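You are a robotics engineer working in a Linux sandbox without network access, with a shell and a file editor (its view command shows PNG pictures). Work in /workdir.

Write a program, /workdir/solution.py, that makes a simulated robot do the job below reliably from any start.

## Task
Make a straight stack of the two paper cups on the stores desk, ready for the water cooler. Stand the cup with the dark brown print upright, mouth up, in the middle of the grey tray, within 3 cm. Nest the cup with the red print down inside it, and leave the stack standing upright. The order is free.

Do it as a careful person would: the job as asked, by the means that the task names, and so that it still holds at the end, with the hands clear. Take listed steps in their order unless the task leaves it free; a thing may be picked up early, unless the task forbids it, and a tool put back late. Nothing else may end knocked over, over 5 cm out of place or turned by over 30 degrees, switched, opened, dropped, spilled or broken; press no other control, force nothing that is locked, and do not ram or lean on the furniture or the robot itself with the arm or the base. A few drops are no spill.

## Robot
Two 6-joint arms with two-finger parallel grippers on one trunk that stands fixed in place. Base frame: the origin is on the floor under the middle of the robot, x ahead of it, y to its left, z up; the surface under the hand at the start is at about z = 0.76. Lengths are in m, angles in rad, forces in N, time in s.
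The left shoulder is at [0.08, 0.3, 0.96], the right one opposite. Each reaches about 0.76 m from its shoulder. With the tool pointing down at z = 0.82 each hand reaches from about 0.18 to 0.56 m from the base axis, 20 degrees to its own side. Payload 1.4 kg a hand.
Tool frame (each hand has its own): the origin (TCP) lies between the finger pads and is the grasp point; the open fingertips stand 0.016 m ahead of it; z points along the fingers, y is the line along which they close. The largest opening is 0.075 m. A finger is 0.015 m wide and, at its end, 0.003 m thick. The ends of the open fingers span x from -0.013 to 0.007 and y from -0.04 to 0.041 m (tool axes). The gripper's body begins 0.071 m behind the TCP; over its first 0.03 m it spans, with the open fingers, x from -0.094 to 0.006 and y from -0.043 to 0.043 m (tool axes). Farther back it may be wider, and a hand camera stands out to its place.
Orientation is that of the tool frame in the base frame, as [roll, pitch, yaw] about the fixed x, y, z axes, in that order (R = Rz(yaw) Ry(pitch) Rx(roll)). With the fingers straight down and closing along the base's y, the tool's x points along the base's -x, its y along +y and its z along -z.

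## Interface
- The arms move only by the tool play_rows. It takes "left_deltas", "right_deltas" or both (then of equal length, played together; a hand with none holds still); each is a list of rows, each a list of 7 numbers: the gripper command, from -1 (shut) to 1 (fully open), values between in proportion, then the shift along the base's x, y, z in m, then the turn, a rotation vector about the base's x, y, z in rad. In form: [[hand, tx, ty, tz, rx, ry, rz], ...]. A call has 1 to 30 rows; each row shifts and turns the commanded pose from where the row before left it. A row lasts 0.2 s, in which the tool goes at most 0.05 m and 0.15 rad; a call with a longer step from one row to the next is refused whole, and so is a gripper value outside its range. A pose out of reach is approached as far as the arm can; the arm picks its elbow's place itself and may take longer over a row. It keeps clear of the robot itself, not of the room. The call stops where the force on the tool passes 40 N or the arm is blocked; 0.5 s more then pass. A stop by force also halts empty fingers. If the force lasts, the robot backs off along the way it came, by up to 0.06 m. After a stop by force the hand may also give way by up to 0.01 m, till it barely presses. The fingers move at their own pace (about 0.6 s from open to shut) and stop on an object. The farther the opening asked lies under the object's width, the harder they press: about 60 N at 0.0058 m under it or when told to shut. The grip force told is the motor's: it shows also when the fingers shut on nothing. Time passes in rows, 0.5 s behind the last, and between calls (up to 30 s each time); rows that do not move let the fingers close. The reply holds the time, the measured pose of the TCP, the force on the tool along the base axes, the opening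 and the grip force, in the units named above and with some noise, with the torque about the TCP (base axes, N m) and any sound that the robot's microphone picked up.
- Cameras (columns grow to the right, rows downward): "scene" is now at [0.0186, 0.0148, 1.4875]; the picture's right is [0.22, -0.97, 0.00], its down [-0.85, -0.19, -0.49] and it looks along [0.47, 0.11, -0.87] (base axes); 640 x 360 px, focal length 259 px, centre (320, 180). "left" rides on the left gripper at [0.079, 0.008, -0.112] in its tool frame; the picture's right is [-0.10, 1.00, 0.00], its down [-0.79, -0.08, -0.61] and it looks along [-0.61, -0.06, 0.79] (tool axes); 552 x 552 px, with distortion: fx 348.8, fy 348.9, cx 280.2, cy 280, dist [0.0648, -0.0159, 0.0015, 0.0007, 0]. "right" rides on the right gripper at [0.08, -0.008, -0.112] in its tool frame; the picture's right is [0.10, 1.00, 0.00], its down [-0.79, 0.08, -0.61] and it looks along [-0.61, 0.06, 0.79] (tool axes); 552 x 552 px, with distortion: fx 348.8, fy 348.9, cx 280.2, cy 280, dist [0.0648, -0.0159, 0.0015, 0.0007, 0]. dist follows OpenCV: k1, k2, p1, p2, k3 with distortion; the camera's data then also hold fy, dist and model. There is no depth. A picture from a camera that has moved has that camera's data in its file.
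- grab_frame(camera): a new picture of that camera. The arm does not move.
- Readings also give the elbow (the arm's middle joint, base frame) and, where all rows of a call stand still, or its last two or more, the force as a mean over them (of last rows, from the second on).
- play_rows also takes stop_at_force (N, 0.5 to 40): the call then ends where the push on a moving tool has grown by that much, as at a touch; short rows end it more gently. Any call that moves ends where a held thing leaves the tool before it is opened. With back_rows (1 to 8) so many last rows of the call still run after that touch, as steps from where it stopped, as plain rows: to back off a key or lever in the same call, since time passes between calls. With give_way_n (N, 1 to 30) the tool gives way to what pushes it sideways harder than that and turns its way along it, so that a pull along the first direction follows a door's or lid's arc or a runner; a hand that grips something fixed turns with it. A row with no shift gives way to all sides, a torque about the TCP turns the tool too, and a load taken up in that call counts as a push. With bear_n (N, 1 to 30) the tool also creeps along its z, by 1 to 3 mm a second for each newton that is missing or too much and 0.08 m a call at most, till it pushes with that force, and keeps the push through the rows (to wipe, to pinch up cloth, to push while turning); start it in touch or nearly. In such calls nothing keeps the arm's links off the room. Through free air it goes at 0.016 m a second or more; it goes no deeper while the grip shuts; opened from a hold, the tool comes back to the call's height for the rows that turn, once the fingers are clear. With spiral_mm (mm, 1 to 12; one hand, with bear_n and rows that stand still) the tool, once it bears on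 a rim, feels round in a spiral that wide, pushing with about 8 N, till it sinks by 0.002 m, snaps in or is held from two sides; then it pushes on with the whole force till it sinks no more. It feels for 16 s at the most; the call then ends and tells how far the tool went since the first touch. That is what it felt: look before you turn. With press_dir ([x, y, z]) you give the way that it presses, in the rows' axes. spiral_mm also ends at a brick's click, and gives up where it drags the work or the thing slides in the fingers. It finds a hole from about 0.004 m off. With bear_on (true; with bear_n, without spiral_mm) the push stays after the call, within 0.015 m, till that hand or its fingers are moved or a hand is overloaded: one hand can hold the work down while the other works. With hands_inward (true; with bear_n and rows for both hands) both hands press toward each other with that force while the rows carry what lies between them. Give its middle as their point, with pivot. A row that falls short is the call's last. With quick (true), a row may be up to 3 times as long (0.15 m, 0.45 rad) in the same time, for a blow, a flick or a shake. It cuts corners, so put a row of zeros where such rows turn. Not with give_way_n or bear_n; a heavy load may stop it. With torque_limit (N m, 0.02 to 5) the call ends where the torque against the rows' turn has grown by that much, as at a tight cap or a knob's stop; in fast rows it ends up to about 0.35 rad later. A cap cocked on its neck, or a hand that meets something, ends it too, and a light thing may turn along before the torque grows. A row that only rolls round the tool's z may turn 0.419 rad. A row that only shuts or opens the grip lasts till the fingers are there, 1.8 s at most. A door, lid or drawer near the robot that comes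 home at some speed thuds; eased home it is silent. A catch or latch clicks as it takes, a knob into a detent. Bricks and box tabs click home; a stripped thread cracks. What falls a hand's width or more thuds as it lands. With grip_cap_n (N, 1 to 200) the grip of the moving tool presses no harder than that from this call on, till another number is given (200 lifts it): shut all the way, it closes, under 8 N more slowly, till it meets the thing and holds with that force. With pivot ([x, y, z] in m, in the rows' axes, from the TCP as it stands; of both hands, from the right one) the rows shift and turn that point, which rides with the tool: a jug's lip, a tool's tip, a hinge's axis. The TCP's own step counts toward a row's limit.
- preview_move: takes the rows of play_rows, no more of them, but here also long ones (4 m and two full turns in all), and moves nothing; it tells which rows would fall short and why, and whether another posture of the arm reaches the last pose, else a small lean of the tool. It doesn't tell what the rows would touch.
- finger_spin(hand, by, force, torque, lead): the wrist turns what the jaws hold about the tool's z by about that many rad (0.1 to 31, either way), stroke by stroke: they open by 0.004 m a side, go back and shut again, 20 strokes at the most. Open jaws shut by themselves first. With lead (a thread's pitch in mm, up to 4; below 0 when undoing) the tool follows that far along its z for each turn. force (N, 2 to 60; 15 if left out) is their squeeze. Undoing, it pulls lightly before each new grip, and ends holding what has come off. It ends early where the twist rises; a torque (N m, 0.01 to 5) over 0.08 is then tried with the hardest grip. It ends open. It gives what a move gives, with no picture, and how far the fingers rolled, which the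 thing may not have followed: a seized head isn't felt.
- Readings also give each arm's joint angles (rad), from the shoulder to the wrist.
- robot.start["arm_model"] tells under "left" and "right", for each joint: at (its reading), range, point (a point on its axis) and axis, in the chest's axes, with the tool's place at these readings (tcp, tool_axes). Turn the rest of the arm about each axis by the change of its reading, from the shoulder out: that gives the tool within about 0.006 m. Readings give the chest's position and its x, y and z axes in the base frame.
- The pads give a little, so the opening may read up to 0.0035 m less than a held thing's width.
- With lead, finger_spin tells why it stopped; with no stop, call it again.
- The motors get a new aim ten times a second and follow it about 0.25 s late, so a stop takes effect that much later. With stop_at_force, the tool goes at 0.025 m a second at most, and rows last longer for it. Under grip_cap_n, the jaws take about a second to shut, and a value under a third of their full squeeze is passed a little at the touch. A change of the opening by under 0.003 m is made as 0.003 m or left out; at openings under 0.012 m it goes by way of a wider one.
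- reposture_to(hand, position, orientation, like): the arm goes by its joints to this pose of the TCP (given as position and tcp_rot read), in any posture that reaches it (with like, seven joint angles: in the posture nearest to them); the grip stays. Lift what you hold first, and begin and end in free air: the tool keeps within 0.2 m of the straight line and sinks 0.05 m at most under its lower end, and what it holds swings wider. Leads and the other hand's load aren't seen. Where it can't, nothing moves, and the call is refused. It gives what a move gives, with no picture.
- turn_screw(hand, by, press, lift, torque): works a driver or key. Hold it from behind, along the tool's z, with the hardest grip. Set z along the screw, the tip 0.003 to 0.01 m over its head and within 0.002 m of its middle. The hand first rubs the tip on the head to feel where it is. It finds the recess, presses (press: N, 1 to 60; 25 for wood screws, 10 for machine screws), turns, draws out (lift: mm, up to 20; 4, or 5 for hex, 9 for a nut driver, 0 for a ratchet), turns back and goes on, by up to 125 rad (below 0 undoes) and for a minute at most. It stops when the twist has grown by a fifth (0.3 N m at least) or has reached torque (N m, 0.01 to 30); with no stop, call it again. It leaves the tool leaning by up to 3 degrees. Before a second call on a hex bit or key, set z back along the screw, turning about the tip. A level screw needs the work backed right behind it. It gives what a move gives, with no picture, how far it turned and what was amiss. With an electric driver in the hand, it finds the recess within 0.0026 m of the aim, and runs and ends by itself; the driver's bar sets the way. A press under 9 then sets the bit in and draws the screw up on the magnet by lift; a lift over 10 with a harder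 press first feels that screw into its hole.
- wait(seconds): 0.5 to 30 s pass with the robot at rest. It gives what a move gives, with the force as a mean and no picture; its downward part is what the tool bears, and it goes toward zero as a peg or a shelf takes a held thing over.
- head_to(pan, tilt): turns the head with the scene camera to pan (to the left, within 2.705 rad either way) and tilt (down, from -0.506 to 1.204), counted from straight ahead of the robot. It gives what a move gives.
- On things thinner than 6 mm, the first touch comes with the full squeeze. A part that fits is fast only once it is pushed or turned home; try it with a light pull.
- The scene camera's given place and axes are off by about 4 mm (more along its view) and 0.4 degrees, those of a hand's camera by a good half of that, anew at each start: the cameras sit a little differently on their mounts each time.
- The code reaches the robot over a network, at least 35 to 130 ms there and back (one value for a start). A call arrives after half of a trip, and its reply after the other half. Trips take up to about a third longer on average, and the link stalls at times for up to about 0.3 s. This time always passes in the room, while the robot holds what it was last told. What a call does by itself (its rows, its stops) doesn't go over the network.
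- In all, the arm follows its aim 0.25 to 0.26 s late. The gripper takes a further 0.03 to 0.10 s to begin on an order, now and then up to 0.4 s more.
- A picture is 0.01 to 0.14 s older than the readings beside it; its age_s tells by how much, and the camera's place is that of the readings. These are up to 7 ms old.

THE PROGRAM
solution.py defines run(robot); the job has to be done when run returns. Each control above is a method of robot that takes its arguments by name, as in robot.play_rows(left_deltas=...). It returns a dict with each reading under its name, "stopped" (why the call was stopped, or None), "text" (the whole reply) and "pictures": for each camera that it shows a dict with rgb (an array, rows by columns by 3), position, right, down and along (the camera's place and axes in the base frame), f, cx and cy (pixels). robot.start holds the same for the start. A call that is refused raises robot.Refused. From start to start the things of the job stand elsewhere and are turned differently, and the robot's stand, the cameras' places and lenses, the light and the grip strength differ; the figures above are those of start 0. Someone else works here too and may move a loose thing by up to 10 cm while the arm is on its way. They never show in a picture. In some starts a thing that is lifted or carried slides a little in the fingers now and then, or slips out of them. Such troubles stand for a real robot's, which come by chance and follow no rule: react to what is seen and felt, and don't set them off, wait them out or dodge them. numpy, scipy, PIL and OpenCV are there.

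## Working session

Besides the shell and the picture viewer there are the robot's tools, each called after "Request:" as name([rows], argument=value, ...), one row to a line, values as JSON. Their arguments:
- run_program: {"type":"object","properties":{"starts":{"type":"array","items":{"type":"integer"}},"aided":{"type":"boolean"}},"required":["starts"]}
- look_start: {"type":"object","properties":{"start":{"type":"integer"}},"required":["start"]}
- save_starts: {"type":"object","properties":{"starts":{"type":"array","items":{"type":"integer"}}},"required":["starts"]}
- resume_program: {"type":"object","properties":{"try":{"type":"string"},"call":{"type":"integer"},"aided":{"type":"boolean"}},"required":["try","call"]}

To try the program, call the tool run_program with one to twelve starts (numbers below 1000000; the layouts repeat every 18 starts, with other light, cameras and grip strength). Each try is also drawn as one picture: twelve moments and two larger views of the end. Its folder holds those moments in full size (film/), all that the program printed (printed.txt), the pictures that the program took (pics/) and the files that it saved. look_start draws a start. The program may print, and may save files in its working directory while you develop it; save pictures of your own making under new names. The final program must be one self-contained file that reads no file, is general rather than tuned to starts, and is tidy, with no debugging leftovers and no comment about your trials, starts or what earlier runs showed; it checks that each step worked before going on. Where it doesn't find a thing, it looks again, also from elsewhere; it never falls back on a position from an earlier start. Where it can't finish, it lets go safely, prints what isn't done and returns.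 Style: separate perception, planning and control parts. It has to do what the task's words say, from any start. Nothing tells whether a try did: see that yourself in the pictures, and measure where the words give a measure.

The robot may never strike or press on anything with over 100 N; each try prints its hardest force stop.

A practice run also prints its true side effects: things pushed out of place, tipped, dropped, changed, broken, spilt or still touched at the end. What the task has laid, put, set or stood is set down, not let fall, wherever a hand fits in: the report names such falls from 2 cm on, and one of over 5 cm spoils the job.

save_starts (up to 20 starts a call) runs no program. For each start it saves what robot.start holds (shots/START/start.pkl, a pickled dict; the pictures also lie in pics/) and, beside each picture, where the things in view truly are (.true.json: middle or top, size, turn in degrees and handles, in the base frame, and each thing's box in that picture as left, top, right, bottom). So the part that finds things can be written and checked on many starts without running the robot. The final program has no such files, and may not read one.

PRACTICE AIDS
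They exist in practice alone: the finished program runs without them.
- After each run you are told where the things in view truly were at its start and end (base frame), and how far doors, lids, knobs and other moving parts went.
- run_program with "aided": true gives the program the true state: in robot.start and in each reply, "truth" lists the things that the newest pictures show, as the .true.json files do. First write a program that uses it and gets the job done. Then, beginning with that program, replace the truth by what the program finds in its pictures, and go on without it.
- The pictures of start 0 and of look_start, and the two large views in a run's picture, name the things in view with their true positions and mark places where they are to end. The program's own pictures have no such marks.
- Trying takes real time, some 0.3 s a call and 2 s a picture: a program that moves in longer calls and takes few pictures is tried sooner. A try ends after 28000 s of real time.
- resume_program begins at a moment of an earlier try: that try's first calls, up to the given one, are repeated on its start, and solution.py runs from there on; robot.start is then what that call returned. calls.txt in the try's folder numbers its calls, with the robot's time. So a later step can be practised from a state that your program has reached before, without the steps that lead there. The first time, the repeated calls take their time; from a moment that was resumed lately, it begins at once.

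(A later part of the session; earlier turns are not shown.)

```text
 71 128.7 hand [red [ 491.2 -122.4  817.4] ax[2.2 1.7] t3 q0.97 ERR[-4.8 -2.4  1.4] t0] moved [-0.7 -2.6 -2.5] [29. 29.]
 74 131.7 hand [red [ 493.4 -120.9  816.7] ax[1.2 2.3] t3 q0.99 ERR[-2.6 -0.9  0.7] t0] moved [ 2.2  1.5 -0.7] [29. 29.]
 74 131.7 miss [-0.9  0.2 -1.5]
 77 137.6 hand [red [ 501.8 -116.   945. ] ax[5.1 2.2] t6 q0.99 ERR[-1.2 -1.   1. ] t4] moved [ 7.3  5.9 -0.4] [34. 34.]
 77 137.6 in hand [-1.2 44.5  3.7] [-45.1   5.9 -34.9] width 0.0046 0.01299
 79 140.4 hand [red [527.3  42.  968.5] ax[-0.4  2.2] t2 q0.99 ERR[-1.7 -2.   1.5] t1] moved [-0.  -0.1  0.2] [33. 33.]
 79 140.4 in hand [-1.3 44.6  3.6] [-45.1   6.1 -34.8] width 0.0046 0.01326
 80 140.4 scene held [red [514.5  38.6 968.2] ax[-1.2  0.1] t1 q0.88 ERR[-14.5  -5.4   1.2] t1] moved [-3.1 -0.6 -0.1]
 80 140.4 scene brown [brown [516.8  41.4 820. ] ax[0. 0.] t0 q0.88 ERR[-13.2  -5.6  -0. ] t0]
 80 140.4 off [ -1.2  -2.8 120.2] tilt 1.197
 83 144.3 hand [red [530.7  45.3 895.2] ax[0.8 2.6] t3 q0.95 ERR[-1.3 -2.7  2.2] t0] moved [-0.  -0.6 -0.1] [24. 24.]
 83 144.3 in hand [-1.1 44.4  3.5] [-45.1   6.4 -34.7] width 0.0046 0.01339
 84 144.3 scene held [red [516.9  42.6 894.9] ax[0.1 0.5] t0 q0.89 ERR[-15.1  -5.4   1.9] t0] moved [-1.   0.8 -0.1]
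 84 144.3 scene brown [brown [516.9  41.4 820. ] ax[0. 0.] t0 q0.70 ERR[-13.1  -5.6   0. ] t0]
 84 144.3 off [-0.1  0.8 46.9] tilt 0.4711
 86 147.4 feel 1.4 3.569 [-0.7, -0.9, 1.8]
 87 148.2 feel 0.1 3.469 [0.6, 1.6, 2.2]
 88 148.2 released (not yet) [red [517.9  43.3 850.2] ax[-0.5 -0.7] t1 q0.95 ERR[-14.1  -6.7   1.2] t1] 0 [([0.532, 0.05, 0.82], 1), ([0.532, 0.05, 0.849], 1)]
 90 149.3 released [([0.533, 0.05, 0.82], 0), ([0.533, 0.05, 0.848], 0)]
 96 161.7 rise 0.026
 96 161.7 survey [tray [517.9  40. ] q0.67] [brown [519.6  44.6 820. ] ax[0. 0.] t0 q0.88 ERR[-13.4  -5.4   0. ] t0] [red [519.6  44.6 846. ] ax[0. 0.] t0 q0.00 ERR[-13.4  -5.4  -2. ] t0] 0.026
Done: the stack stands 5 mm from the middle of the tray, the red rim 26 mm above the brown one.

start 14: the program ran to its end; ended at 92 s after 64 calls; force stops 0; side effects: none; picture: runs/006_start14/film.png
truly, at the start (base frame, m): paper cup middle [0.576, 0.274, 0.816], turned -91.0 degrees; count parts tray top [0.429, 0.179, 0.764], turned -91.0 degrees; paper cup middle [0.446, -0.039, 0.816], turned -119.0 degrees; paper cup top [0.576, 0.274, 0.765], turned -91.0 degrees; count sheet middle [0.485, -0.35, 0.76], its own corners [[0.371, -0.291, 0.76], [0.391, -0.438, 0.76], [0.599, -0.409, 0.76], [0.579, -0.262, 0.761]], 100% lying open; parts tray middle [0.429, 0.179, 0.785], turned -91.0 degrees; ink pad middle [0.485, 0.4, 0.766], turned -90.0 degrees; stores desk cards drawer middle [0.399, 0.262, 0.647], slid to 0.0 (shut 0.0, open 0.288); stores desk pens drawer middle [0.399, -0.458, 0.647], slid to 0.0 (shut 0.0, open 0.288); received stamp middle [0.665, 0.33, 0.795], turned -90.0 degrees; marker pen middle [0.765, -0.297, 0.769], turned -100.0 degrees; clipboard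 middle [0.515, -0.65, 0.769], turned -100.0 degrees; pen middle [0.705, -0.067, 0.765], turned -70.0 degrees
truly, at the end (base frame, m): paper cup middle [0.433, 0.176, 0.82], turned -71.0 degrees; count parts tray top [0.429, 0.179, 0.764], turned -91.0 degrees; paper cup middle [0.433, 0.176, 0.848], turned -96.0 degrees; paper cup top [0.433, 0.176, 0.769], turned -71.0 degrees; clipboard middle [0.515, -0.65, 0.769], turned -100.0 degrees; ink pad middle [0.485, 0.4, 0.766], turned -90.0 degrees; stores desk pens drawer middle [0.399, -0.458, 0.647], slid to 0.0 (shut 0.0, open 0.288); count sheet middle [0.485, -0.35, 0.76], its own corners [[0.371, -0.291, 0.76], [0.391, -0.438, 0.76], [0.599, -0.409, 0.76], [0.579, -0.262, 0.761]], 100% lying open
truly, parts that move: stores desk cards drawer slides from 0 (shut) to 288 (open) mm: 0 at the start, 0 to 0 on the way, 0 at the end; stores desk pens drawer slides from 0 (shut) to 288 (open) mm: 0 at the start, 0 to 0 on the way, 0 at the end
4] t0] moved [-4.6  9.9  1.4] [32. 32.]
 37  61.2 hand [red [447.4 -33.9 817.9] ax[ 0.6 -0.9] t1 q0.96 ERR[1.4 5.1 1.9] t0] moved [1.8 1.  0.5] [36. 36.]
 39  63.0 hand [red [447.6 -34.4 817.7] ax[ 0.7 -0.9] t1 q0.93 ERR[1.6 4.6 1.7] t0] moved [ 0.2 -0.6 -0.2] [42. 42.]
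 39  63.0 miss [ 1.9 -1.   1.2]
 42  69.5 hand [red [452.3 -41.  957.6] ax[-0.9  1.3] t2 q0.97 ERR[1.3 5.  1.6] t3] moved [ 4.9 -7.2  1.3] [51. 53.]
 42  69.5 in hand [ -5.5 -42.8  -2.2] [-30.4  -6.4 -48.1] width 0.0047 0.02304
 44  73.1 hand [red [435.  181.7 951.8] ax[ 1.8 -1. ] t2 q0.97 ERR[0.  1.7 1.8] t1] moved [-0.1 -0.3 -0.1] [50. 50.]
 44  73.1 in hand [ -5.5 -43.   -2.1] [-30.3  -6.4 -48.2] width 0.0047 0.02291
 45  73.1 scene held [red [439.4 174.4 950.2] ax[ 0.5 -0.7] t1 q0.93 ERR[ 4.4 -5.6  0.2] t1] moved [1.6 2.9 0.1]
 45  73.1 scene brown [brown [435.1 172.3 820. ] ax[0. 0.] t0 q0.82 ERR[ 5.1 -5.7  0. ] t0]
 45  73.1 off [  3.8   2.8 102.2] tilt 0.8765
 47  74.3 hand [red [428.6 181.1 951.9] ax[ 1.5 -0.5] t2 q0.97 ERR[0.6 2.1 0.9] t1] moved [-0.2  0.5 -0. ] [49. 48.]
 47  74.3 in hand [ -5.1 -42.8  -2.3] [-30.3  -6.3 -48.2] width 0.0047 0.02286
 48  74.3 scene held [red [433.  173.9 950.5] ax[ 0.6 -0.6] t1 q0.91 ERR[ 5.  -5.1 -0.5] t1] moved [0.  0.1 0.1]
 48  74.3 scene brown [brown [435.1 172.3 820. ] ax[0. 0.] t0 q0.81 ERR[ 5.1 -5.7  0. ] t0]
 48  74.3 off [ -2.7   2.2 102.5] tilt 0.8249
 51  77.8 hand [red [430.9 179.1 897.2] ax[0.3 0.2] t0 q0.96 ERR[-0.1  2.1  1.2] t1] moved [-0.1 -0.4  0. ] [38. 37.]
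 51  77.8 in hand [ -5.2 -43.1  -2.2] [-30.3  -6.3 -48.2] width 0.0047 0.02282
 52  77.8 scene held [red [435.9 172.1 895.8] ax[-0.7  0.1] t1 q0.90 ERR[ 4.9 -4.9 -0.2] t1] moved [0.7 0.2 0. ]
 52  77.8 scene brown [brown [435.1 172.4 820. ] ax[0. 0.] t0 q0.74 ERR[ 5.1 -5.6 -0. ] t0]
 52  77.8 off [ 1.5 -0.5 47.8] tilt 0.6649
 54  80.8 feel 2.5 3.87 [0.4, -0.4, 1.6]
 55  81.5 feel 1.5 2.37 [0.0, -0.1, 2.1]
 56  82.3 feel 0.5 1.87 [0.7, -0.3, 4.9]
 57  82.3 released (not yet) [red [437.4 172.3 848.3] ax[-0.4  0.2] t0 q0.96 ERR[ 4.4 -4.7 -0.7] t1] 0 [([0.433, 0.177, 0.82], 1), ([0.433, 0.177, 0.849], 1)]
 59  83.4 released [([0.433, 0.176, 0.82], 0), ([0.433, 0.176, 0.848], 0)]
 64  92.2 rise 0.028
 64  92.2 survey [tray [432.6 172.9] q0.71] [brown [437.5 170.8 820. ] ax[0. 0.] t0 q0.84 ERR[ 4.5 -5.2  0. ] t0] [red [437.5 170.8 848. ] ax[0. 0.] t0 q0.00 ERR[ 4.5 -5.2  0. ] t0] 0.028
Done: the stack stands 5 mm from the middle of the tray, the red rim 28 mm above the brown one.

start 15: the program ran to its end; ended at 107 s after 66 calls; force stops 0; side effects: none; picture: runs/006_start15/film.png
truly, at the start (base frame, m): paper cup middle [0.352, 0.185, 0.816], turned -166.0 degrees; count parts tray top [0.343, 0.014, 0.764], turned -7.0 degrees; paper cup middle [0.294, -0.201, 0.816], turned -66.0 degrees; count sheet middle [0.435, -0.35, 0.76], its own corners [[0.321, -0.291, 0.76], [0.341, -0.438, 0.76], [0.549, -0.409, 0.76], [0.529, -0.262, 0.761]], 100% lying open; ink pad middle [0.435, 0.4, 0.766], turned -90.0 degrees; received stamp middle [0.615, 0.33, 0.795], turned -90.0 degrees; pen middle [0.582, -0.15, 0.765], turned -70.0 degrees; marker pen middle [0.642, -0.38, 0.769], turned -100.0 degrees; parts tray middle [0.343, 0.014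, 0.785], turned -7.0 degrees; clipboard middle [0.465, -0.65, 0.769], turned -100.0 degrees
truly, at the end (base frame, m): paper cup middle [0.347, 0.01, 0.82], turned -167.0 degrees; count parts tray top [0.343, 0.014, 0.764], turned -7.0 degrees; paper cup middle [0.347, 0.01, 0.848], turned -69.0 degrees; paper cup top [0.347, 0.01, 0.769], turned -167.0 degrees; ink pad middle [0.435, 0.4, 0.766], turned -90.0 degrees; clipboard middle [0.465, -0.65, 0.769], turned -100.0 degrees; count sheet middle [0.435, -0.35, 0.76], its own corners [[0.321, -0.291, 0.76], [0.341, -0.438, 0.76], [0.549, -0.409, 0.76], [0.529, -0.262, 0.761]], 100% lying open
.94 ERR[-0.7  0.6  1.7] t0] 0 [([0.347, 0.011, 0.82], 0), ([0.294, -0.201, 0.816], 0)]
 32  54.6 released [([0.347, 0.01, 0.82], 0), ([0.294, -0.201, 0.816], 0)]
 37  64.9 survey [tray [343.3  15.6] q0.87] [brown [348.8  12.4 820. ] ax[0. 0.] t0 q0.65 ERR[1.8 2.4 0. ] t0] [red [ 294.5 -199.8  816. ] ax[0. 0.] t0 q0.79 ERR[0.5 1.2 0. ] t0] 0
 37  64.9 plan red to cup [348.8  12.4 792. ] right 35 -1 0.167
 39  73.0 hand [red [ 290.  -198.3  820.5] ax[ 3.6 -1. ] t4 q0.96 ERR[-4.   2.7  4.5] t0] moved [-4.5  1.6  4.4] [41. 41.]
 42  74.9 hand [red [ 290.4 -198.8  820.7] ax[ 3.9 -0.6] t4 q0.97 ERR[-3.6  2.2  4.7] t0] moved [ 0.4 -0.5  0.2] [43. 43.]
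 45  77.5 hand [red [ 291.9 -199.   819.8] ax[ 3.8 -0.7] t4 q0.96 ERR[-2.1  2.   3.8] t0] moved [ 1.5 -0.2 -0.9] [48. 48.]
 45  77.5 miss [-1.7 -0.5  0.1]
 48  83.6 hand [red [ 294.2 -195.1  958.1] ax[8.2 0.6] t8 q0.97 ERR[-0.8  0.9  4.1] t5] moved [6.4 4.8 3.1] [49. 49.]
 48  83.6 in hand [-6.  38.3 -4. ] [-34.5   4.1 -45.6] width 0.0047 0.02231
 50  87.0 hand [red [345.7  10.3 962.4] ax[ 3.3 -0.6] t3 q0.98 ERR[-1.3  0.3  4.4] t1] moved [ 0.2 -0.1 -0.3] [50. 49.]
 50  87.0 in hand [-5.9 38.  -3.8] [-34.5   4.2 -45.6] width 0.0047 0.02205
 51  87.0 scene held [red [347.5  12.3 959.2] ax[-1.1  0.4] t1 q0.86 ERR[0.5 1.3 1.2] t1] moved [-0.7  2.8  0.1]
 51  87.0 scene brown [brown [348.5  12.1 820. ] ax[0. 0.] t0 q0.67 ERR[1.5 2.1 0. ] t0]
 51  87.0 off [  0.1  -0.1 111.2] tilt 1.121
 54  90.8 hand [red [346.1   9.5 896. ] ax[ 4.5 -1.1] t5 q0.91 ERR[ 0.1 -1.5  5. ] t1] moved [ 0.  -0.5 -0.7] [29. 29.]
 54  90.8 in hand [-5.1 37.7 -3.5] [-34.4   4.2 -45.6] width 0.0047 0.02138
 55  90.8 scene held [red [346.4  12.8 892.7] ax[ 0.1 -0.1] t0 q0.84 ERR[0.4 1.8 1.7] t1] moved [-1.5  1.3  0. ]
 55  90.8 scene brown [brown [349.3  11.9 820. ] ax[0. 0.] t0 q0.66 ERR[2.3 1.9 0. ] t0]
 55  90.8 off [-3.   1.  44.7] tilt 0.1794
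 57  93.8 feel 3.4 3.088 [-3.5, -1.5, 1.9]
 58  94.7 feel 0.9 2.188 [-0.4, 0.5, 1.8]
 59  94.7 released (not yet) [red [350.5  12.9 848.8] ax[ 0.  -0.3] t0 q0.91 ERR[0.5 1.9 0.8] t1] 0 [([0.35, 0.011, 0.82], 0), ([0.35, 0.011, 0.848], 1)]
 61  95.8 released [([0.347, 0.01, 0.82], 0), ([0.347, 0.01, 0.848], 0)]
 66 106.3 rise 0.026
 66 106.3 survey [tray [342.9  15.8] q0.80] [brown [350.   11.7 820. ] ax[0. 0.] t0 q0.67 ERR[3.  1.7 0. ] t0] [red [350.   11.7 846. ] ax[0. 0.] t0 q0.00 ERR[ 3.   1.7 -2. ] t0] 0.026
Done: the stack stands 8 mm from the middle of the tray, the red rim 26 mm above the brown one.

start 16: the program ran to its end; ended at 105 s after 71 calls; force stops 0; side effects: none; picture: runs/006_start16/film.png
truly, at the start (base frame, m): paper cup middle [0.454, 0.259, 0.816], turned -137.0 degrees; count parts tray top [0.46, 0.055, 0.764], turned 2.0 degrees; paper cup middle [0.384, -0.102, 0.816], turned 120.0 degrees; count sheet middle [0.485, -0.35, 0.76], its own corners [[0.371, -0.291, 0.76], [0.391, -0.438, 0.76], [0.599, -0.409, 0.76], [0.579, -0.262, 0.761]], 100% lying open; ink pad middle [0.485, 0.4, 0.766], turned -90.0 degrees; stores desk cards drawer middle [0.399, 0.262, 0.647], slid to 0.0 (shut 0.0, open 0.288); stores desk pens drawer middle [0.399, -0.458, 0.647], slid to 0.0 (shut 0.0, open 0.288); parts tray middle [0.46, 0.055, 0.785], turned 2.0 degrees; received stamp middle [0.665, 0.33, 0.795], turned -90.0 degrees; clipboard middle [0.515, -0.65, 0.769], turned -100.0 degrees; pen middle [0.751, -0.15, 0.765], turned -70.0 degrees; marker pen middle [0.811, -0.38, 0.769], turned -100.0 degrees
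truly, at the end (base frame, m): paper cup middle [0.461, 0.053, 0.82], turned -136.0 degrees; count parts tray top [0.46, 0.055, 0.764], turned 2.0 degrees; paper cup middle [0.461, 0.053, 0.849], turned 123.0 degrees; paper cup top [0.461, 0.053, 0.769], turned -136.0 degrees; ink pad middle [0.485, 0.4, 0.766], turned -90.0 degrees; clipboard middle [0.515, -0.65, 0.769], turned -100.0 degrees; stores desk pens drawer middle [0.399, -0.458, 0.647], slid to 0.0 (shut 0.0, open 0.288); count sheet middle [0.485, -0.35, 0.76], its own corners [[0.371, -0.291, 0.76], [0.391, -0.438, 0.76], [0.599, -0.409, 0.76], [0.579, -0.262, 0.761]], 100% lying open
truly, parts that move: stores desk cards drawer slides from 0 (shut) to 288 (open) mm: 0 at the start, 0 to 0 on the way, 0 at the end; stores desk pens drawer slides from 0 (shut) to 288 (open) mm: 0 at the start, 0 to 0 on the way, 0 at the end
9] [36. 33.]
 44  74.0 hand [red [ 381.7 -110.3  829.5] ax[-0.4  2.8] t3 q0.97 ERR[-2.3 -8.3 13.5] t0] moved [0.4 1.2 0.6] [38. 38.]
 47  77.0 hand [red [ 381.7 -108.5  828.4] ax[-0.4  2.9] t3 q0.91 ERR[-2.3 -6.5 12.4] t0] moved [ 0.   1.8 -1.1] [44. 44.]
 47  77.0 miss [ 1.9 -0.3  2.1]
 50  82.4 hand [red [ 385.7 -108.2  955.1] ax[2.2 1.6] t3 q0.98 ERR[-0.3 -7.2 10.1] t2] moved [ 3.8 -1.  -0.3] [50. 50.]
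 50  82.4 in hand [ -3.9 -42.1  -2.5] [-33.7  -6.5 -45.9] width 0.0049 0.02188
 52  85.2 hand [red [459.8  44.6 973.8] ax[-0.3  2.9] t3 q0.98 ERR[ 1.8 -3.4  6.8] t2] moved [ 0.7 -0.   0.1] [48. 48.]
 52  85.2 in hand [ -4.6 -42.1  -2.1] [-33.7  -6.7 -45.9] width 0.0049 0.02206
 53  85.2 scene held [red [460.2  46.9 961.4] ax[0.2 1.3] t1 q0.94 ERR[ 2.2 -1.1 -5.6] t2] moved [-0.9 -3.4  0.1]
 53  85.2 scene brown [brown [460.2  52.  820. ] ax[0. 0.] t0 q0.88 ERR[-0.8 -1.  -0. ] t0]
 53  85.2 off [ -0.2  -6.3 113.4] tilt 1.304
 55  86.9 hand [red [458.7  48.4 961.2] ax[-0.3  2.2] t2 q0.98 ERR[ 1.7 -3.6  7.2] t2] moved [-0.6 -0.1  0.1] [47. 49.]
 55  86.9 in hand [ -4.1 -42.3  -2.5] [-33.6  -6.6 -45.9] width 0.0049 0.02216
 56  86.9 scene held [red [459.1  50.7 948.9] ax[-0.2  1.4] t1 q0.93 ERR[ 2.1 -1.3 -5.1] t2] moved [-0.  -0.1  0.1]
 56  86.9 scene brown [brown [460.2  52.1 820. ] ax[0. 0.] t0 q0.88 ERR[-0.8 -0.9 -0. ] t0]
 56  86.9 off [ -1.   -2.8 100.9] tilt 1.419
 59  90.6 hand [red [460.   50.9 903. ] ax[0.1 0.9] t1 q0.95 ERR[ 1.  -6.1  6. ] t0] moved [ 0.9 -0.7 -0.8] [28. 29.]
 59  90.6 in hand [ -4.4 -42.2  -1.3] [-33.5  -6.3 -46. ] width 0.0049 0.02114
 60  90.6 scene held [red [462.5  54.5 890.8] ax[0.2 0.2] t0 q0.92 ERR[ 3.5 -2.5 -6.2] t0] moved [2.1 1.3 0.1]
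 60  90.6 scene brown [brown [460.4  51.8 820. ] ax[0. 0.] t0 q0.69 ERR[-0.6 -1.2 -0. ] t0]
 60  90.6 off [ 1.9  2.5 42.8] tilt 0.2516
 62  93.6 feel 3.3 4.545 [1.3, 0.0, 1.5]
 63  94.4 feel 2.6 1.945 [-0.1, -0.2, 1.8]
 64  95.2 feel 2.7 -0.7548 [-0.8, 0.6, 1.2]
 65  95.2 released (not yet) [red [463.6  50.4 845.9] ax[-0.3  0.3] t0 q0.95 ERR[ 2.6 -3.6 -7.1] t0] 0 [([0.461, 0.053, 0.82], 0), ([0.461, 0.054, 0.853], 0)]
 67  96.3 released [([0.461, 0.053, 0.82], 0), ([0.461, 0.053, 0.849], 0)]
 71 105.1 rise 0.028
 71 105.1 survey [tray [458.2  53.7] q0.74] [brown [460.1  51.8 820. ] ax[0. 0.] t0 q0.89 ERR[-0.9 -1.2 -0. ] t0] [red [460.1  51.8 848. ] ax[0. 0.] t0 q0.00 ERR[-0.9 -1.2 -1. ] t0] 0.028
Done: the stack stands 3 mm from the middle of the tray, the red rim 28 mm above the brown one.

start 17: the program ran to its end; ended at 94 s after 70 calls; force stops 0; side effects: none; picture: runs/006_start17/film.png
truly, at the start (base frame, m): paper cup middle [0.442, 0.29, 0.816], turned -139.0 degrees; count parts tray top [0.296, 0.05, 0.764], turned 99.0 degrees; paper cup middle [0.455, -0.137, 0.816], turned 2.0 degrees; count sheet middle [0.435, -0.3, 0.76], its own corners [[0.321, -0.241, 0.76], [0.341, -0.388, 0.76], [0.549, -0.359, 0.76], [0.529, -0.212, 0.761]], 100% lying open; ink pad middle [0.435, 0.45, 0.766], turned -90.0 degrees; marker pen middle [0.667, -0.33, 0.769], turned -100.0 degrees; pen middle [0.607, -0.1, 0.765], turned -70.0 degrees; clipboard middle [0.465, -0.6, 0.769], turned -100.0 degrees; parts tray middle [0.296, 0.05, 0.785], turned 99.0 degrees; issued stamp middle [0.615, 0.5, 0.795], turned -90.0 degrees; received stamp middle [0.615, 0.38, 0.795], turned -90.0 degrees
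truly, at the end (base frame, m): paper cup middle [0.298, 0.053, 0.82], turned -133.0 degrees; count parts tray top [0.296, 0.05, 0.764], turned 99.0 degrees; paper cup middle [0.298, 0.053, 0.849], turned -30.0 degrees; paper cup top [0.298, 0.053, 0.769], turned -133.0 degrees; clipboard middle [0.465, -0.6, 0.769], turned -100.0 degrees; ink pad middle [0.435, 0.45, 0.766], turned -90.0 degrees; count sheet middle [0.435, -0.3, 0.76], its own corners [[0.321, -0.241, 0.76], [0.341, -0.388, 0.76], [0.549, -0.359, 0.76], [0.529, -0.212, 0.761]], 100% lying open
.4] ax[-4.3 -2.5] t5 q0.95 ERR[ 6.  11.9  7.4] t0] moved [14.6 15.7  7.4] [58.  3.]
 42  60.2 hand [red [ 459.6 -124.1  825.2] ax[-4.1 -2.6] t5 q0.95 ERR[ 4.6 12.9  9.2] t0] moved [-1.4  0.9  1.8] [51. 51.]
 45  63.0 hand [red [ 456.6 -125.4  823.1] ax[-4.  -2.9] t5 q0.94 ERR[ 1.6 11.6  7.1] t0] moved [-3.  -1.2 -2. ] [59. 59.]
 45  63.0 miss [ 0.8 -0.5  0.4]
 48  69.2 hand [red [ 455.6 -112.   964.7] ax[-4.1 -4.4] t6 q0.97 ERR[ 7.6 13.   7.7] t2] moved [ 1.4 13.2  1.9] [53. 46.]
 48  69.2 in hand [-7.2 43.   0.1] [-30.9   6.6 -47.8] width 0.0048 0.02216
 50  72.7 hand [red [298.9  61.6 957. ] ax[-3.  -2.2] t4 q0.97 ERR[-7.1 23.6 16. ] t3] moved [ 0.1  0.5 -0.1] [47. 47.]
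 50  72.7 in hand [-7.5 43.   0.4] [-30.8   6.6 -47.8] width 0.0048 0.02199
 51  72.7 scene held [red [293.6  34.9 949.2] ax[-1.1  3. ] t3 q0.88 ERR[-12.4  -3.1   8.2] t3] moved [  4.7 -11.4  -0. ]
 51  72.7 scene brown [brown [286.5  47.2 820. ] ax[0. 0.] t0 q0.65 ERR[-8.5 -1.8  0. ] t0]
 51  72.7 off [  8.2 -15.2 101.3] tilt 3.142
 54  75.0 hand [red [291.5  75.2 958.3] ax[-2.  -5.3] t6 q0.97 ERR[-7.5 23.2 17.3] t0] moved [ 0.3 -0.4 -0.3] [45. 46.]
 54  75.0 in hand [-7.2 42.8  0.5] [-30.9   6.8 -47.8] width 0.0048 0.02186
 55  75.0 scene held [red [287.   48.6 950.4] ax[-0.2  0.2] t0 q0.87 ERR[-12.   -3.4   9.4] t0] moved [ 0.8  0.1 -0. ]
 55  75.0 scene brown [brown [286.6  47.1 820. ] ax[0. 0.] t0 q0.64 ERR[-8.4 -1.9  0. ] t0]
 55  75.0 off [  0.6   1.4 102.4] tilt 0.2902
 58  78.3 hand [red [290.2  75.3 904.6] ax[-2.1 -6.4] t7 q0.92 ERR[-6.8 23.3 17.6] t1] moved [-0.3  1.   0. ] [27. 29.]
 58  78.3 in hand [-7.6 43.1  0.9] [-30.6   6.7 -48. ] width 0.0048 0.02176
 59  78.3 scene held [red [284.7  49.3 896.5] ax[-0.3 -0.9] t1 q0.88 ERR[-12.3  -2.7   9.5] t1] moved [-1.1  0.6 -0. ]
 59  78.3 scene brown [brown [286.4  47.2 820. ] ax[0. 0.] t0 q0.66 ERR[-8.6 -1.8  0. ] t0]
 59  78.3 off [-1.4  3.  48.5] tilt 0.9421
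 61  81.4 feel 0.8 9.809 [1.3, 0.5, 4.8]
 62  81.4 released (not yet) [red [286.2  49.4 856.5] ax[-0.  -0.6] t1 q0.92 ERR[-12.8  -2.6   7.5] t1] 0 [([0.298, 0.053, 0.82], 0), ([0.299, 0.052, 0.849], 1)]
 64  82.5 released [([0.298, 0.053, 0.82], 0), ([0.298, 0.053, 0.849], 0)]
 70  94.0 rise 0.03
 70  94.0 survey [tray [285.2  46.6] q0.82] [brown [289.4  51.  820. ] ax[0. 0.] t0 q0.64 ERR[-8.6 -2.   0. ] t0] [red [289.4  51.  850. ] ax[0. 0.] t0 q0.00 ERR[-8.6 -2.   1. ] t0] 0.03
Done: the stack stands 6 mm from the middle of the tray, the red rim 30 mm above the brown one.

start 62: the program ran to its end; ended at 109 s after 70 calls; force stops 0; side effects: none; picture: runs/006_start62/film.png
truly, at the start (base frame, m): paper cup middle [0.554, 0.191, 0.816], turned -2.0 degrees; count parts tray top [0.407, -0.011, 0.764], turned -136.0 degrees; paper cup middle [0.381, -0.253, 0.816], turned -51.0 degrees; pen middle [0.46, -0.319, 0.765], turned -115.0 degrees; count sheet middle [0.237, -0.378, 0.76], its own corners [[0.198, -0.256, 0.76], [0.109, -0.374, 0.76], [0.276, -0.501, 0.76], [0.365, -0.382, 0.761]], 100% lying open; marker pen middle [0.34, -0.524, 0.769], turned -145.0 degrees; parts tray middle [0.407, -0.011, 0.785], turned -136.0 degrees; stores desk cards drawer middle [0.609, 0.115, 0.647], slid to 0.0 (shut 0.0, open 0.288); ink pad middle [0.767, 0.152, 0.766], turned -135.0 degrees
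truly, at the end (base frame, m): paper cup middle [0.408, -0.013, 0.82], turned 16.0 degrees; count parts tray top [0.407, -0.011, 0.764], turned -136.0 degrees; paper cup middle [0.408, -0.013, 0.848], turned -32.0 degrees; paper cup top [0.408, -0.013, 0.769], turned 16.0 degrees; clipboard middle [0.046, -0.612, 0.769], turned -145.0 degrees; marker pen middle [0.34, -0.524, 0.769], turned -145.0 degrees; count sheet middle [0.237, -0.378, 0.76], its own corners [[0.198, -0.256, 0.76], [0.109, -0.374, 0.76], [0.276, -0.501, 0.76], [0.365, -0.382, 0.761]], 100% lying open; pen middle [0.46, -0.319, 0.765], turned -115.0 degrees
truly, parts that move: stores desk cards drawer slides from 0 (shut) to 288 (open) mm: 0 at the start, 0 to 0 on the way, 0 at the end
R[-0.1 -4.9  4.4] t0] moved [ 3.1 -5.2  4.4] [57. 57.]
 43  75.3 hand [red [ 380.5 -259.4  820.6] ax[-2.9  0.2] t3 q0.95 ERR[-0.5 -6.4  4.6] t0] moved [-0.4 -1.5  0.2] [61. 61.]
 45  77.1 hand [red [ 378.8 -258.2  819.8] ax[-2.8  0.3] t3 q0.94 ERR[-2.2 -5.2  3.8] t0] moved [-1.7  1.2 -0.9] [61. 61.]
 45  77.1 miss [-0.8  2.9 -1.6]
 48  83.5 hand [red [ 378.3 -261.   953.9] ax[-0.1 -2.3] t2 q0.95 ERR[-0.7 -6.   3.9] t4] moved [ 3.  -4.3  2.9] [65. 66.]
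 48  83.5 in hand [-0.3 38.1 -5. ] [-29.2   4.  -49.1] width 0.0043 0.02083
 50  87.5 hand [red [401.4 -21.4 968. ] ax[-4.  -0.8] t4 q0.95 ERR[-2.6  0.6  7. ] t3] moved [-0.7  0.2  0.1] [54. 54.]
 50  87.5 in hand [-0.  39.  -5.2] [-29.2   4.2 -49.1] width 0.0043 0.02107
 51  87.5 scene held [red [397.1 -23.8 963.9] ax[-3.1  2. ] t4 q0.87 ERR[-6.9 -1.8  2.9] t3] moved [-3.4 -7.1 -0.1]
 51  87.5 scene brown [brown [400.9 -15.  820. ] ax[0. 0.] t0 q0.74 ERR[-3.1 -1.   0. ] t0]
 51  87.5 off [ -0.8 -10.7 116. ] tilt 3.672
 54  90.2 hand [red [406.4 -12.2 954.5] ax[-1.  -2.7] t3 q0.95 ERR[-1.6 -1.2  7.5] t1] moved [-0.2 -0.2  0.1] [55. 55.]
 54  90.2 in hand [ 0.1 39.  -5.4] [-29.3   4.3 -49.1] width 0.0043 0.02123
 55  90.2 scene held [red [401.5 -13.1 950.3] ax[-0.4  0.2] t0 q0.90 ERR[-6.5 -2.1  3.3] t1] moved [-0.6  1.5 -0.1]
 55  90.2 scene brown [brown [400.9 -15.2 820. ] ax[0. 0.] t0 q0.74 ERR[-3.1 -1.2 -0. ] t0]
 55  90.2 off [  1.    2.  102.3] tilt 0.4248
 58  93.8 hand [red [406.2 -13.2 899. ] ax[-0.7 -3.1] t3 q0.95 ERR[-1.8 -0.2  7. ] t1] moved [0.5 0.4 0. ] [41. 41.]
 58  93.8 in hand [-0.3 39.  -5.2] [-29.1   4.4 -49.1] width 0.0043 0.02131
 59  93.8 scene held [red [401.9 -15.1 894.7] ax[-0.  -0.3] t0 q0.93 ERR[-6.1 -2.1  2.7] t1] moved [ 0.6 -1.  -0. ]
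 59  93.8 scene brown [brown [401.1 -15.4 820. ] ax[0. 0.] t0 q0.75 ERR[-3.9 -1.4  0. ] t0]
 59  93.8 off [ 0.9  0.5 46.7] tilt 0.271
 61  96.9 feel 2 4.925 [-0.4, -0.3, 1.2]
 62  97.7 feel 0.2 4.725 [1.9, 0.7, 5.8]
 63  97.7 released (not yet) [red [402.3 -14.9 851.4] ax[-0.1 -0.4] t0 q0.95 ERR[-6.7 -0.9  3.4] t1] 0 [([0.408, -0.013, 0.821], 1), ([0.409, -0.014, 0.848], 1)]
 65  98.9 released [([0.408, -0.013, 0.82], 0), ([0.408, -0.013, 0.848], 0)]
 70 109.2 rise 0.026
 70 109.2 survey [tray [402.5 -13.4] q0.72] [brown [403.9 -14.  820. ] ax[0. 0.] t0 q0.77 ERR[-4.1 -1.   0. ] t0] [red [403.9 -14.  846. ] ax[0. 0.] t0 q0.00 ERR[-4.1 -1.  -2. ] t0] 0.026
Done: the stack stands 2 mm from the middle of the tray, the red rim 26 mm above the brown one.

start 22: the program ran to its end; ended at 101 s after 66 calls; force stops 0; side effects: none; picture: runs/006_start22/film.png
truly, at the start (base frame, m): paper cup middle [0.65, 0.155, 0.816], turned -118.0 degrees; count parts tray top [0.599, -0.065, 0.764], turned 144.0 degrees; paper cup middle [0.395, -0.153, 0.816], turned -164.0 degrees; ink pad middle [0.485, 0.35, 0.766], turned -90.0 degrees; count sheet middle [0.485, -0.4, 0.76], its own corners [[0.371, -0.341, 0.76], [0.391, -0.488, 0.76], [0.599, -0.459, 0.76], [0.579, -0.312, 0.761]], 100% lying open; stores desk cards drawer middle [0.399, 0.212, 0.647], slid to 0.0 (shut 0.0, open 0.288); received stamp middle [0.665, 0.28, 0.795], turned -90.0 degrees; issued stamp middle [0.665, 0.4, 0.795], turned -90.0 degrees; stores desk pens drawer middle [0.399, -0.508, 0.647], slid to 0.0 (shut 0.0, open 0.288); parts tray middle [0.599, -0.065, 0.785], turned 144.0 degrees; pen middle [0.773, -0.2, 0.765], turned -70.0 degrees; clipboard middle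 [0.515, -0.7, 0.769], turned -100.0 degrees
truly, at the end (base frame, m): paper cup middle [0.606, -0.062, 0.82], turned -110.0 degrees; count parts tray top [0.599, -0.065, 0.764], turned 144.0 degrees; paper cup middle [0.606, -0.062, 0.85], turned 156.0 degrees; count sheet middle [0.485, -0.4, 0.76], its own corners [[0.371, -0.341, 0.76], [0.391, -0.488, 0.76], [0.599, -0.459, 0.76], [0.579, -0.312, 0.761]], 100% lying open; stores desk pens drawer middle [0.399, -0.508, 0.647], slid to 0.0 (shut 0.0, open 0.288); clipboard middle [0.515, -0.7, 0.769], turned -100.0 degrees
truly, parts that move: stores desk cards drawer slides from 0 (shut) to 288 (open) mm: 0 at the start, 0 to 0 on the way, 0 at the end; stores desk pens drawer slides from 0 (shut) to 288 (open) mm: 0 at the start, 0 to 0 on the way, 0 at the end
0. ] t0 q0.93 ERR[-3.2  1.7  0.8] t0] 0 [([0.601, -0.064, 0.822], 0), ([0.395, -0.153, 0.816], 0)]
 31  44.3 released [([0.602, -0.064, 0.82], 0), ([0.395, -0.153, 0.816], 0)]
 37  57.9 survey [tray [596.3 -62.8] q0.65] [brown [600.3 -62.  820. ] ax[0. 0.] t0 q0.87 ERR[-1.7  2.  -0. ] t0] [red [ 395.6 -151.6  816. ] ax[0. 0.] t0 q0.85 ERR[0.6 1.4 0. ] t0] 0
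 37  57.9 plan red to cup [600.3 -62.  792. ] right 50 -1 0.5758
 39  65.5 hand [red [ 398.9 -144.2  825.4] ax[-2.1 -1.4] t2 q0.97 ERR[3.9 8.8 9.4] t0] moved [3.3 7.5 9.4] [54. 45.]
 42  68.3 hand [red [ 396.9 -144.2  829.3] ax[-2.4 -0.9] t3 q0.98 ERR[ 1.9  8.8 13.3] t0] moved [-2.  -0.1  3.9] [37. 36.]
 45  71.0 hand [red [ 397.4 -145.8  826.2] ax[-0.7 -0.4] t1 q0.99 ERR[ 2.4  7.2 10.2] t0] moved [ 0.5 -1.6 -3. ] [36. 36.]
 45  71.0 miss [ 2.8 -2.1 -1.2]
 48  77.6 hand [red [ 411.6 -143.1  955.5] ax[-1.3  0.3] t1 q0.99 ERR[ 2.6  7.9 11.5] t1] moved [13.3  5.3 -2.5] [44. 44.]
 48  77.6 in hand [-2.1 45.3  8.7] [-44.    7.2 -36. ] width 0.0048 0.01191
 50  80.9 hand [red [603.  -58.6 974.8] ax[-3.7 -0.2] t4 q0.99 ERR[ 3.   7.4 11.8] t3] moved [ 2.  -0.2 -0.3] [46. 46.]
 50  80.9 in hand [-2.  45.3  9.2] [-42.8   7.4 -37.3] width 0.0048 0.01177
 51  80.9 scene held [red [597.  -63.1 964.3] ax[-3.3  0.9] t3 q0.91 ERR[-3.   2.9  1.3] t3] moved [-4.2  1.4 -0. ]
 51  80.9 scene brown [brown [600.3 -62.  820. ] ax[0. 0.] t0 q0.87 ERR[-1.7  2.   0. ] t0]
 51  80.9 off [ -0.1  -2.  116.4] tilt 3.432
 54  84.6 hand [red [606.  -57.8 898.5] ax[-1.2 -0.9] t2 q0.81 ERR[ 4.   4.2 11.5] t1] moved [ 1.6  0.  -0.7] [23. 30.]
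 54  84.6 in hand [-1.5 45.3  9.8] [-41.8   7.5 -38.5] width 0.0045 0.01125
 55  84.6 scene held [red [599.8 -60.3 887.9] ax[-0.8  0.2] t1 q0.91 ERR[-2.2  1.7  0.9] t1] moved [-0.1  1.9 -0. ]
 55  84.6 scene brown [brown [600.5 -62.  820. ] ax[0. 0.] t0 q0.71 ERR[-1.5  1.   0. ] t0]
 55  84.6 off [ 0.2  1.5 39.9] tilt 0.8374
 57  87.9 feel 0.4 9.069 [-0.4, 0.4, 1.8]
 58  87.9 released (not yet) [red [602.2 -61.4 856.1] ax[-0.5 -0.6] t1 q0.81 ERR[-3.8  1.6  3.1] t2] 0 [([0.606, -0.062, 0.821], 1), ([0.606, -0.063, 0.853], 2)]
 60  89.1 released [([0.606, -0.062, 0.82], 0), ([0.606, -0.062, 0.85], 0)]
 66 100.6 rise 0.028
 66 100.6 survey [tray [596.3 -62.6] q0.66] [brown [604.8 -59.6 820. ] ax[0. 0.] t0 q0.86 ERR[-1.2  2.4  0. ] t0] [red [604.8 -59.6 848. ] ax[0. 0.] t0 q0.00 ERR[-1.2  2.4 -2. ] t0] 0.028
Done: the stack stands 9 mm from the middle of the tray, the red rim 28 mm above the brown one.
```

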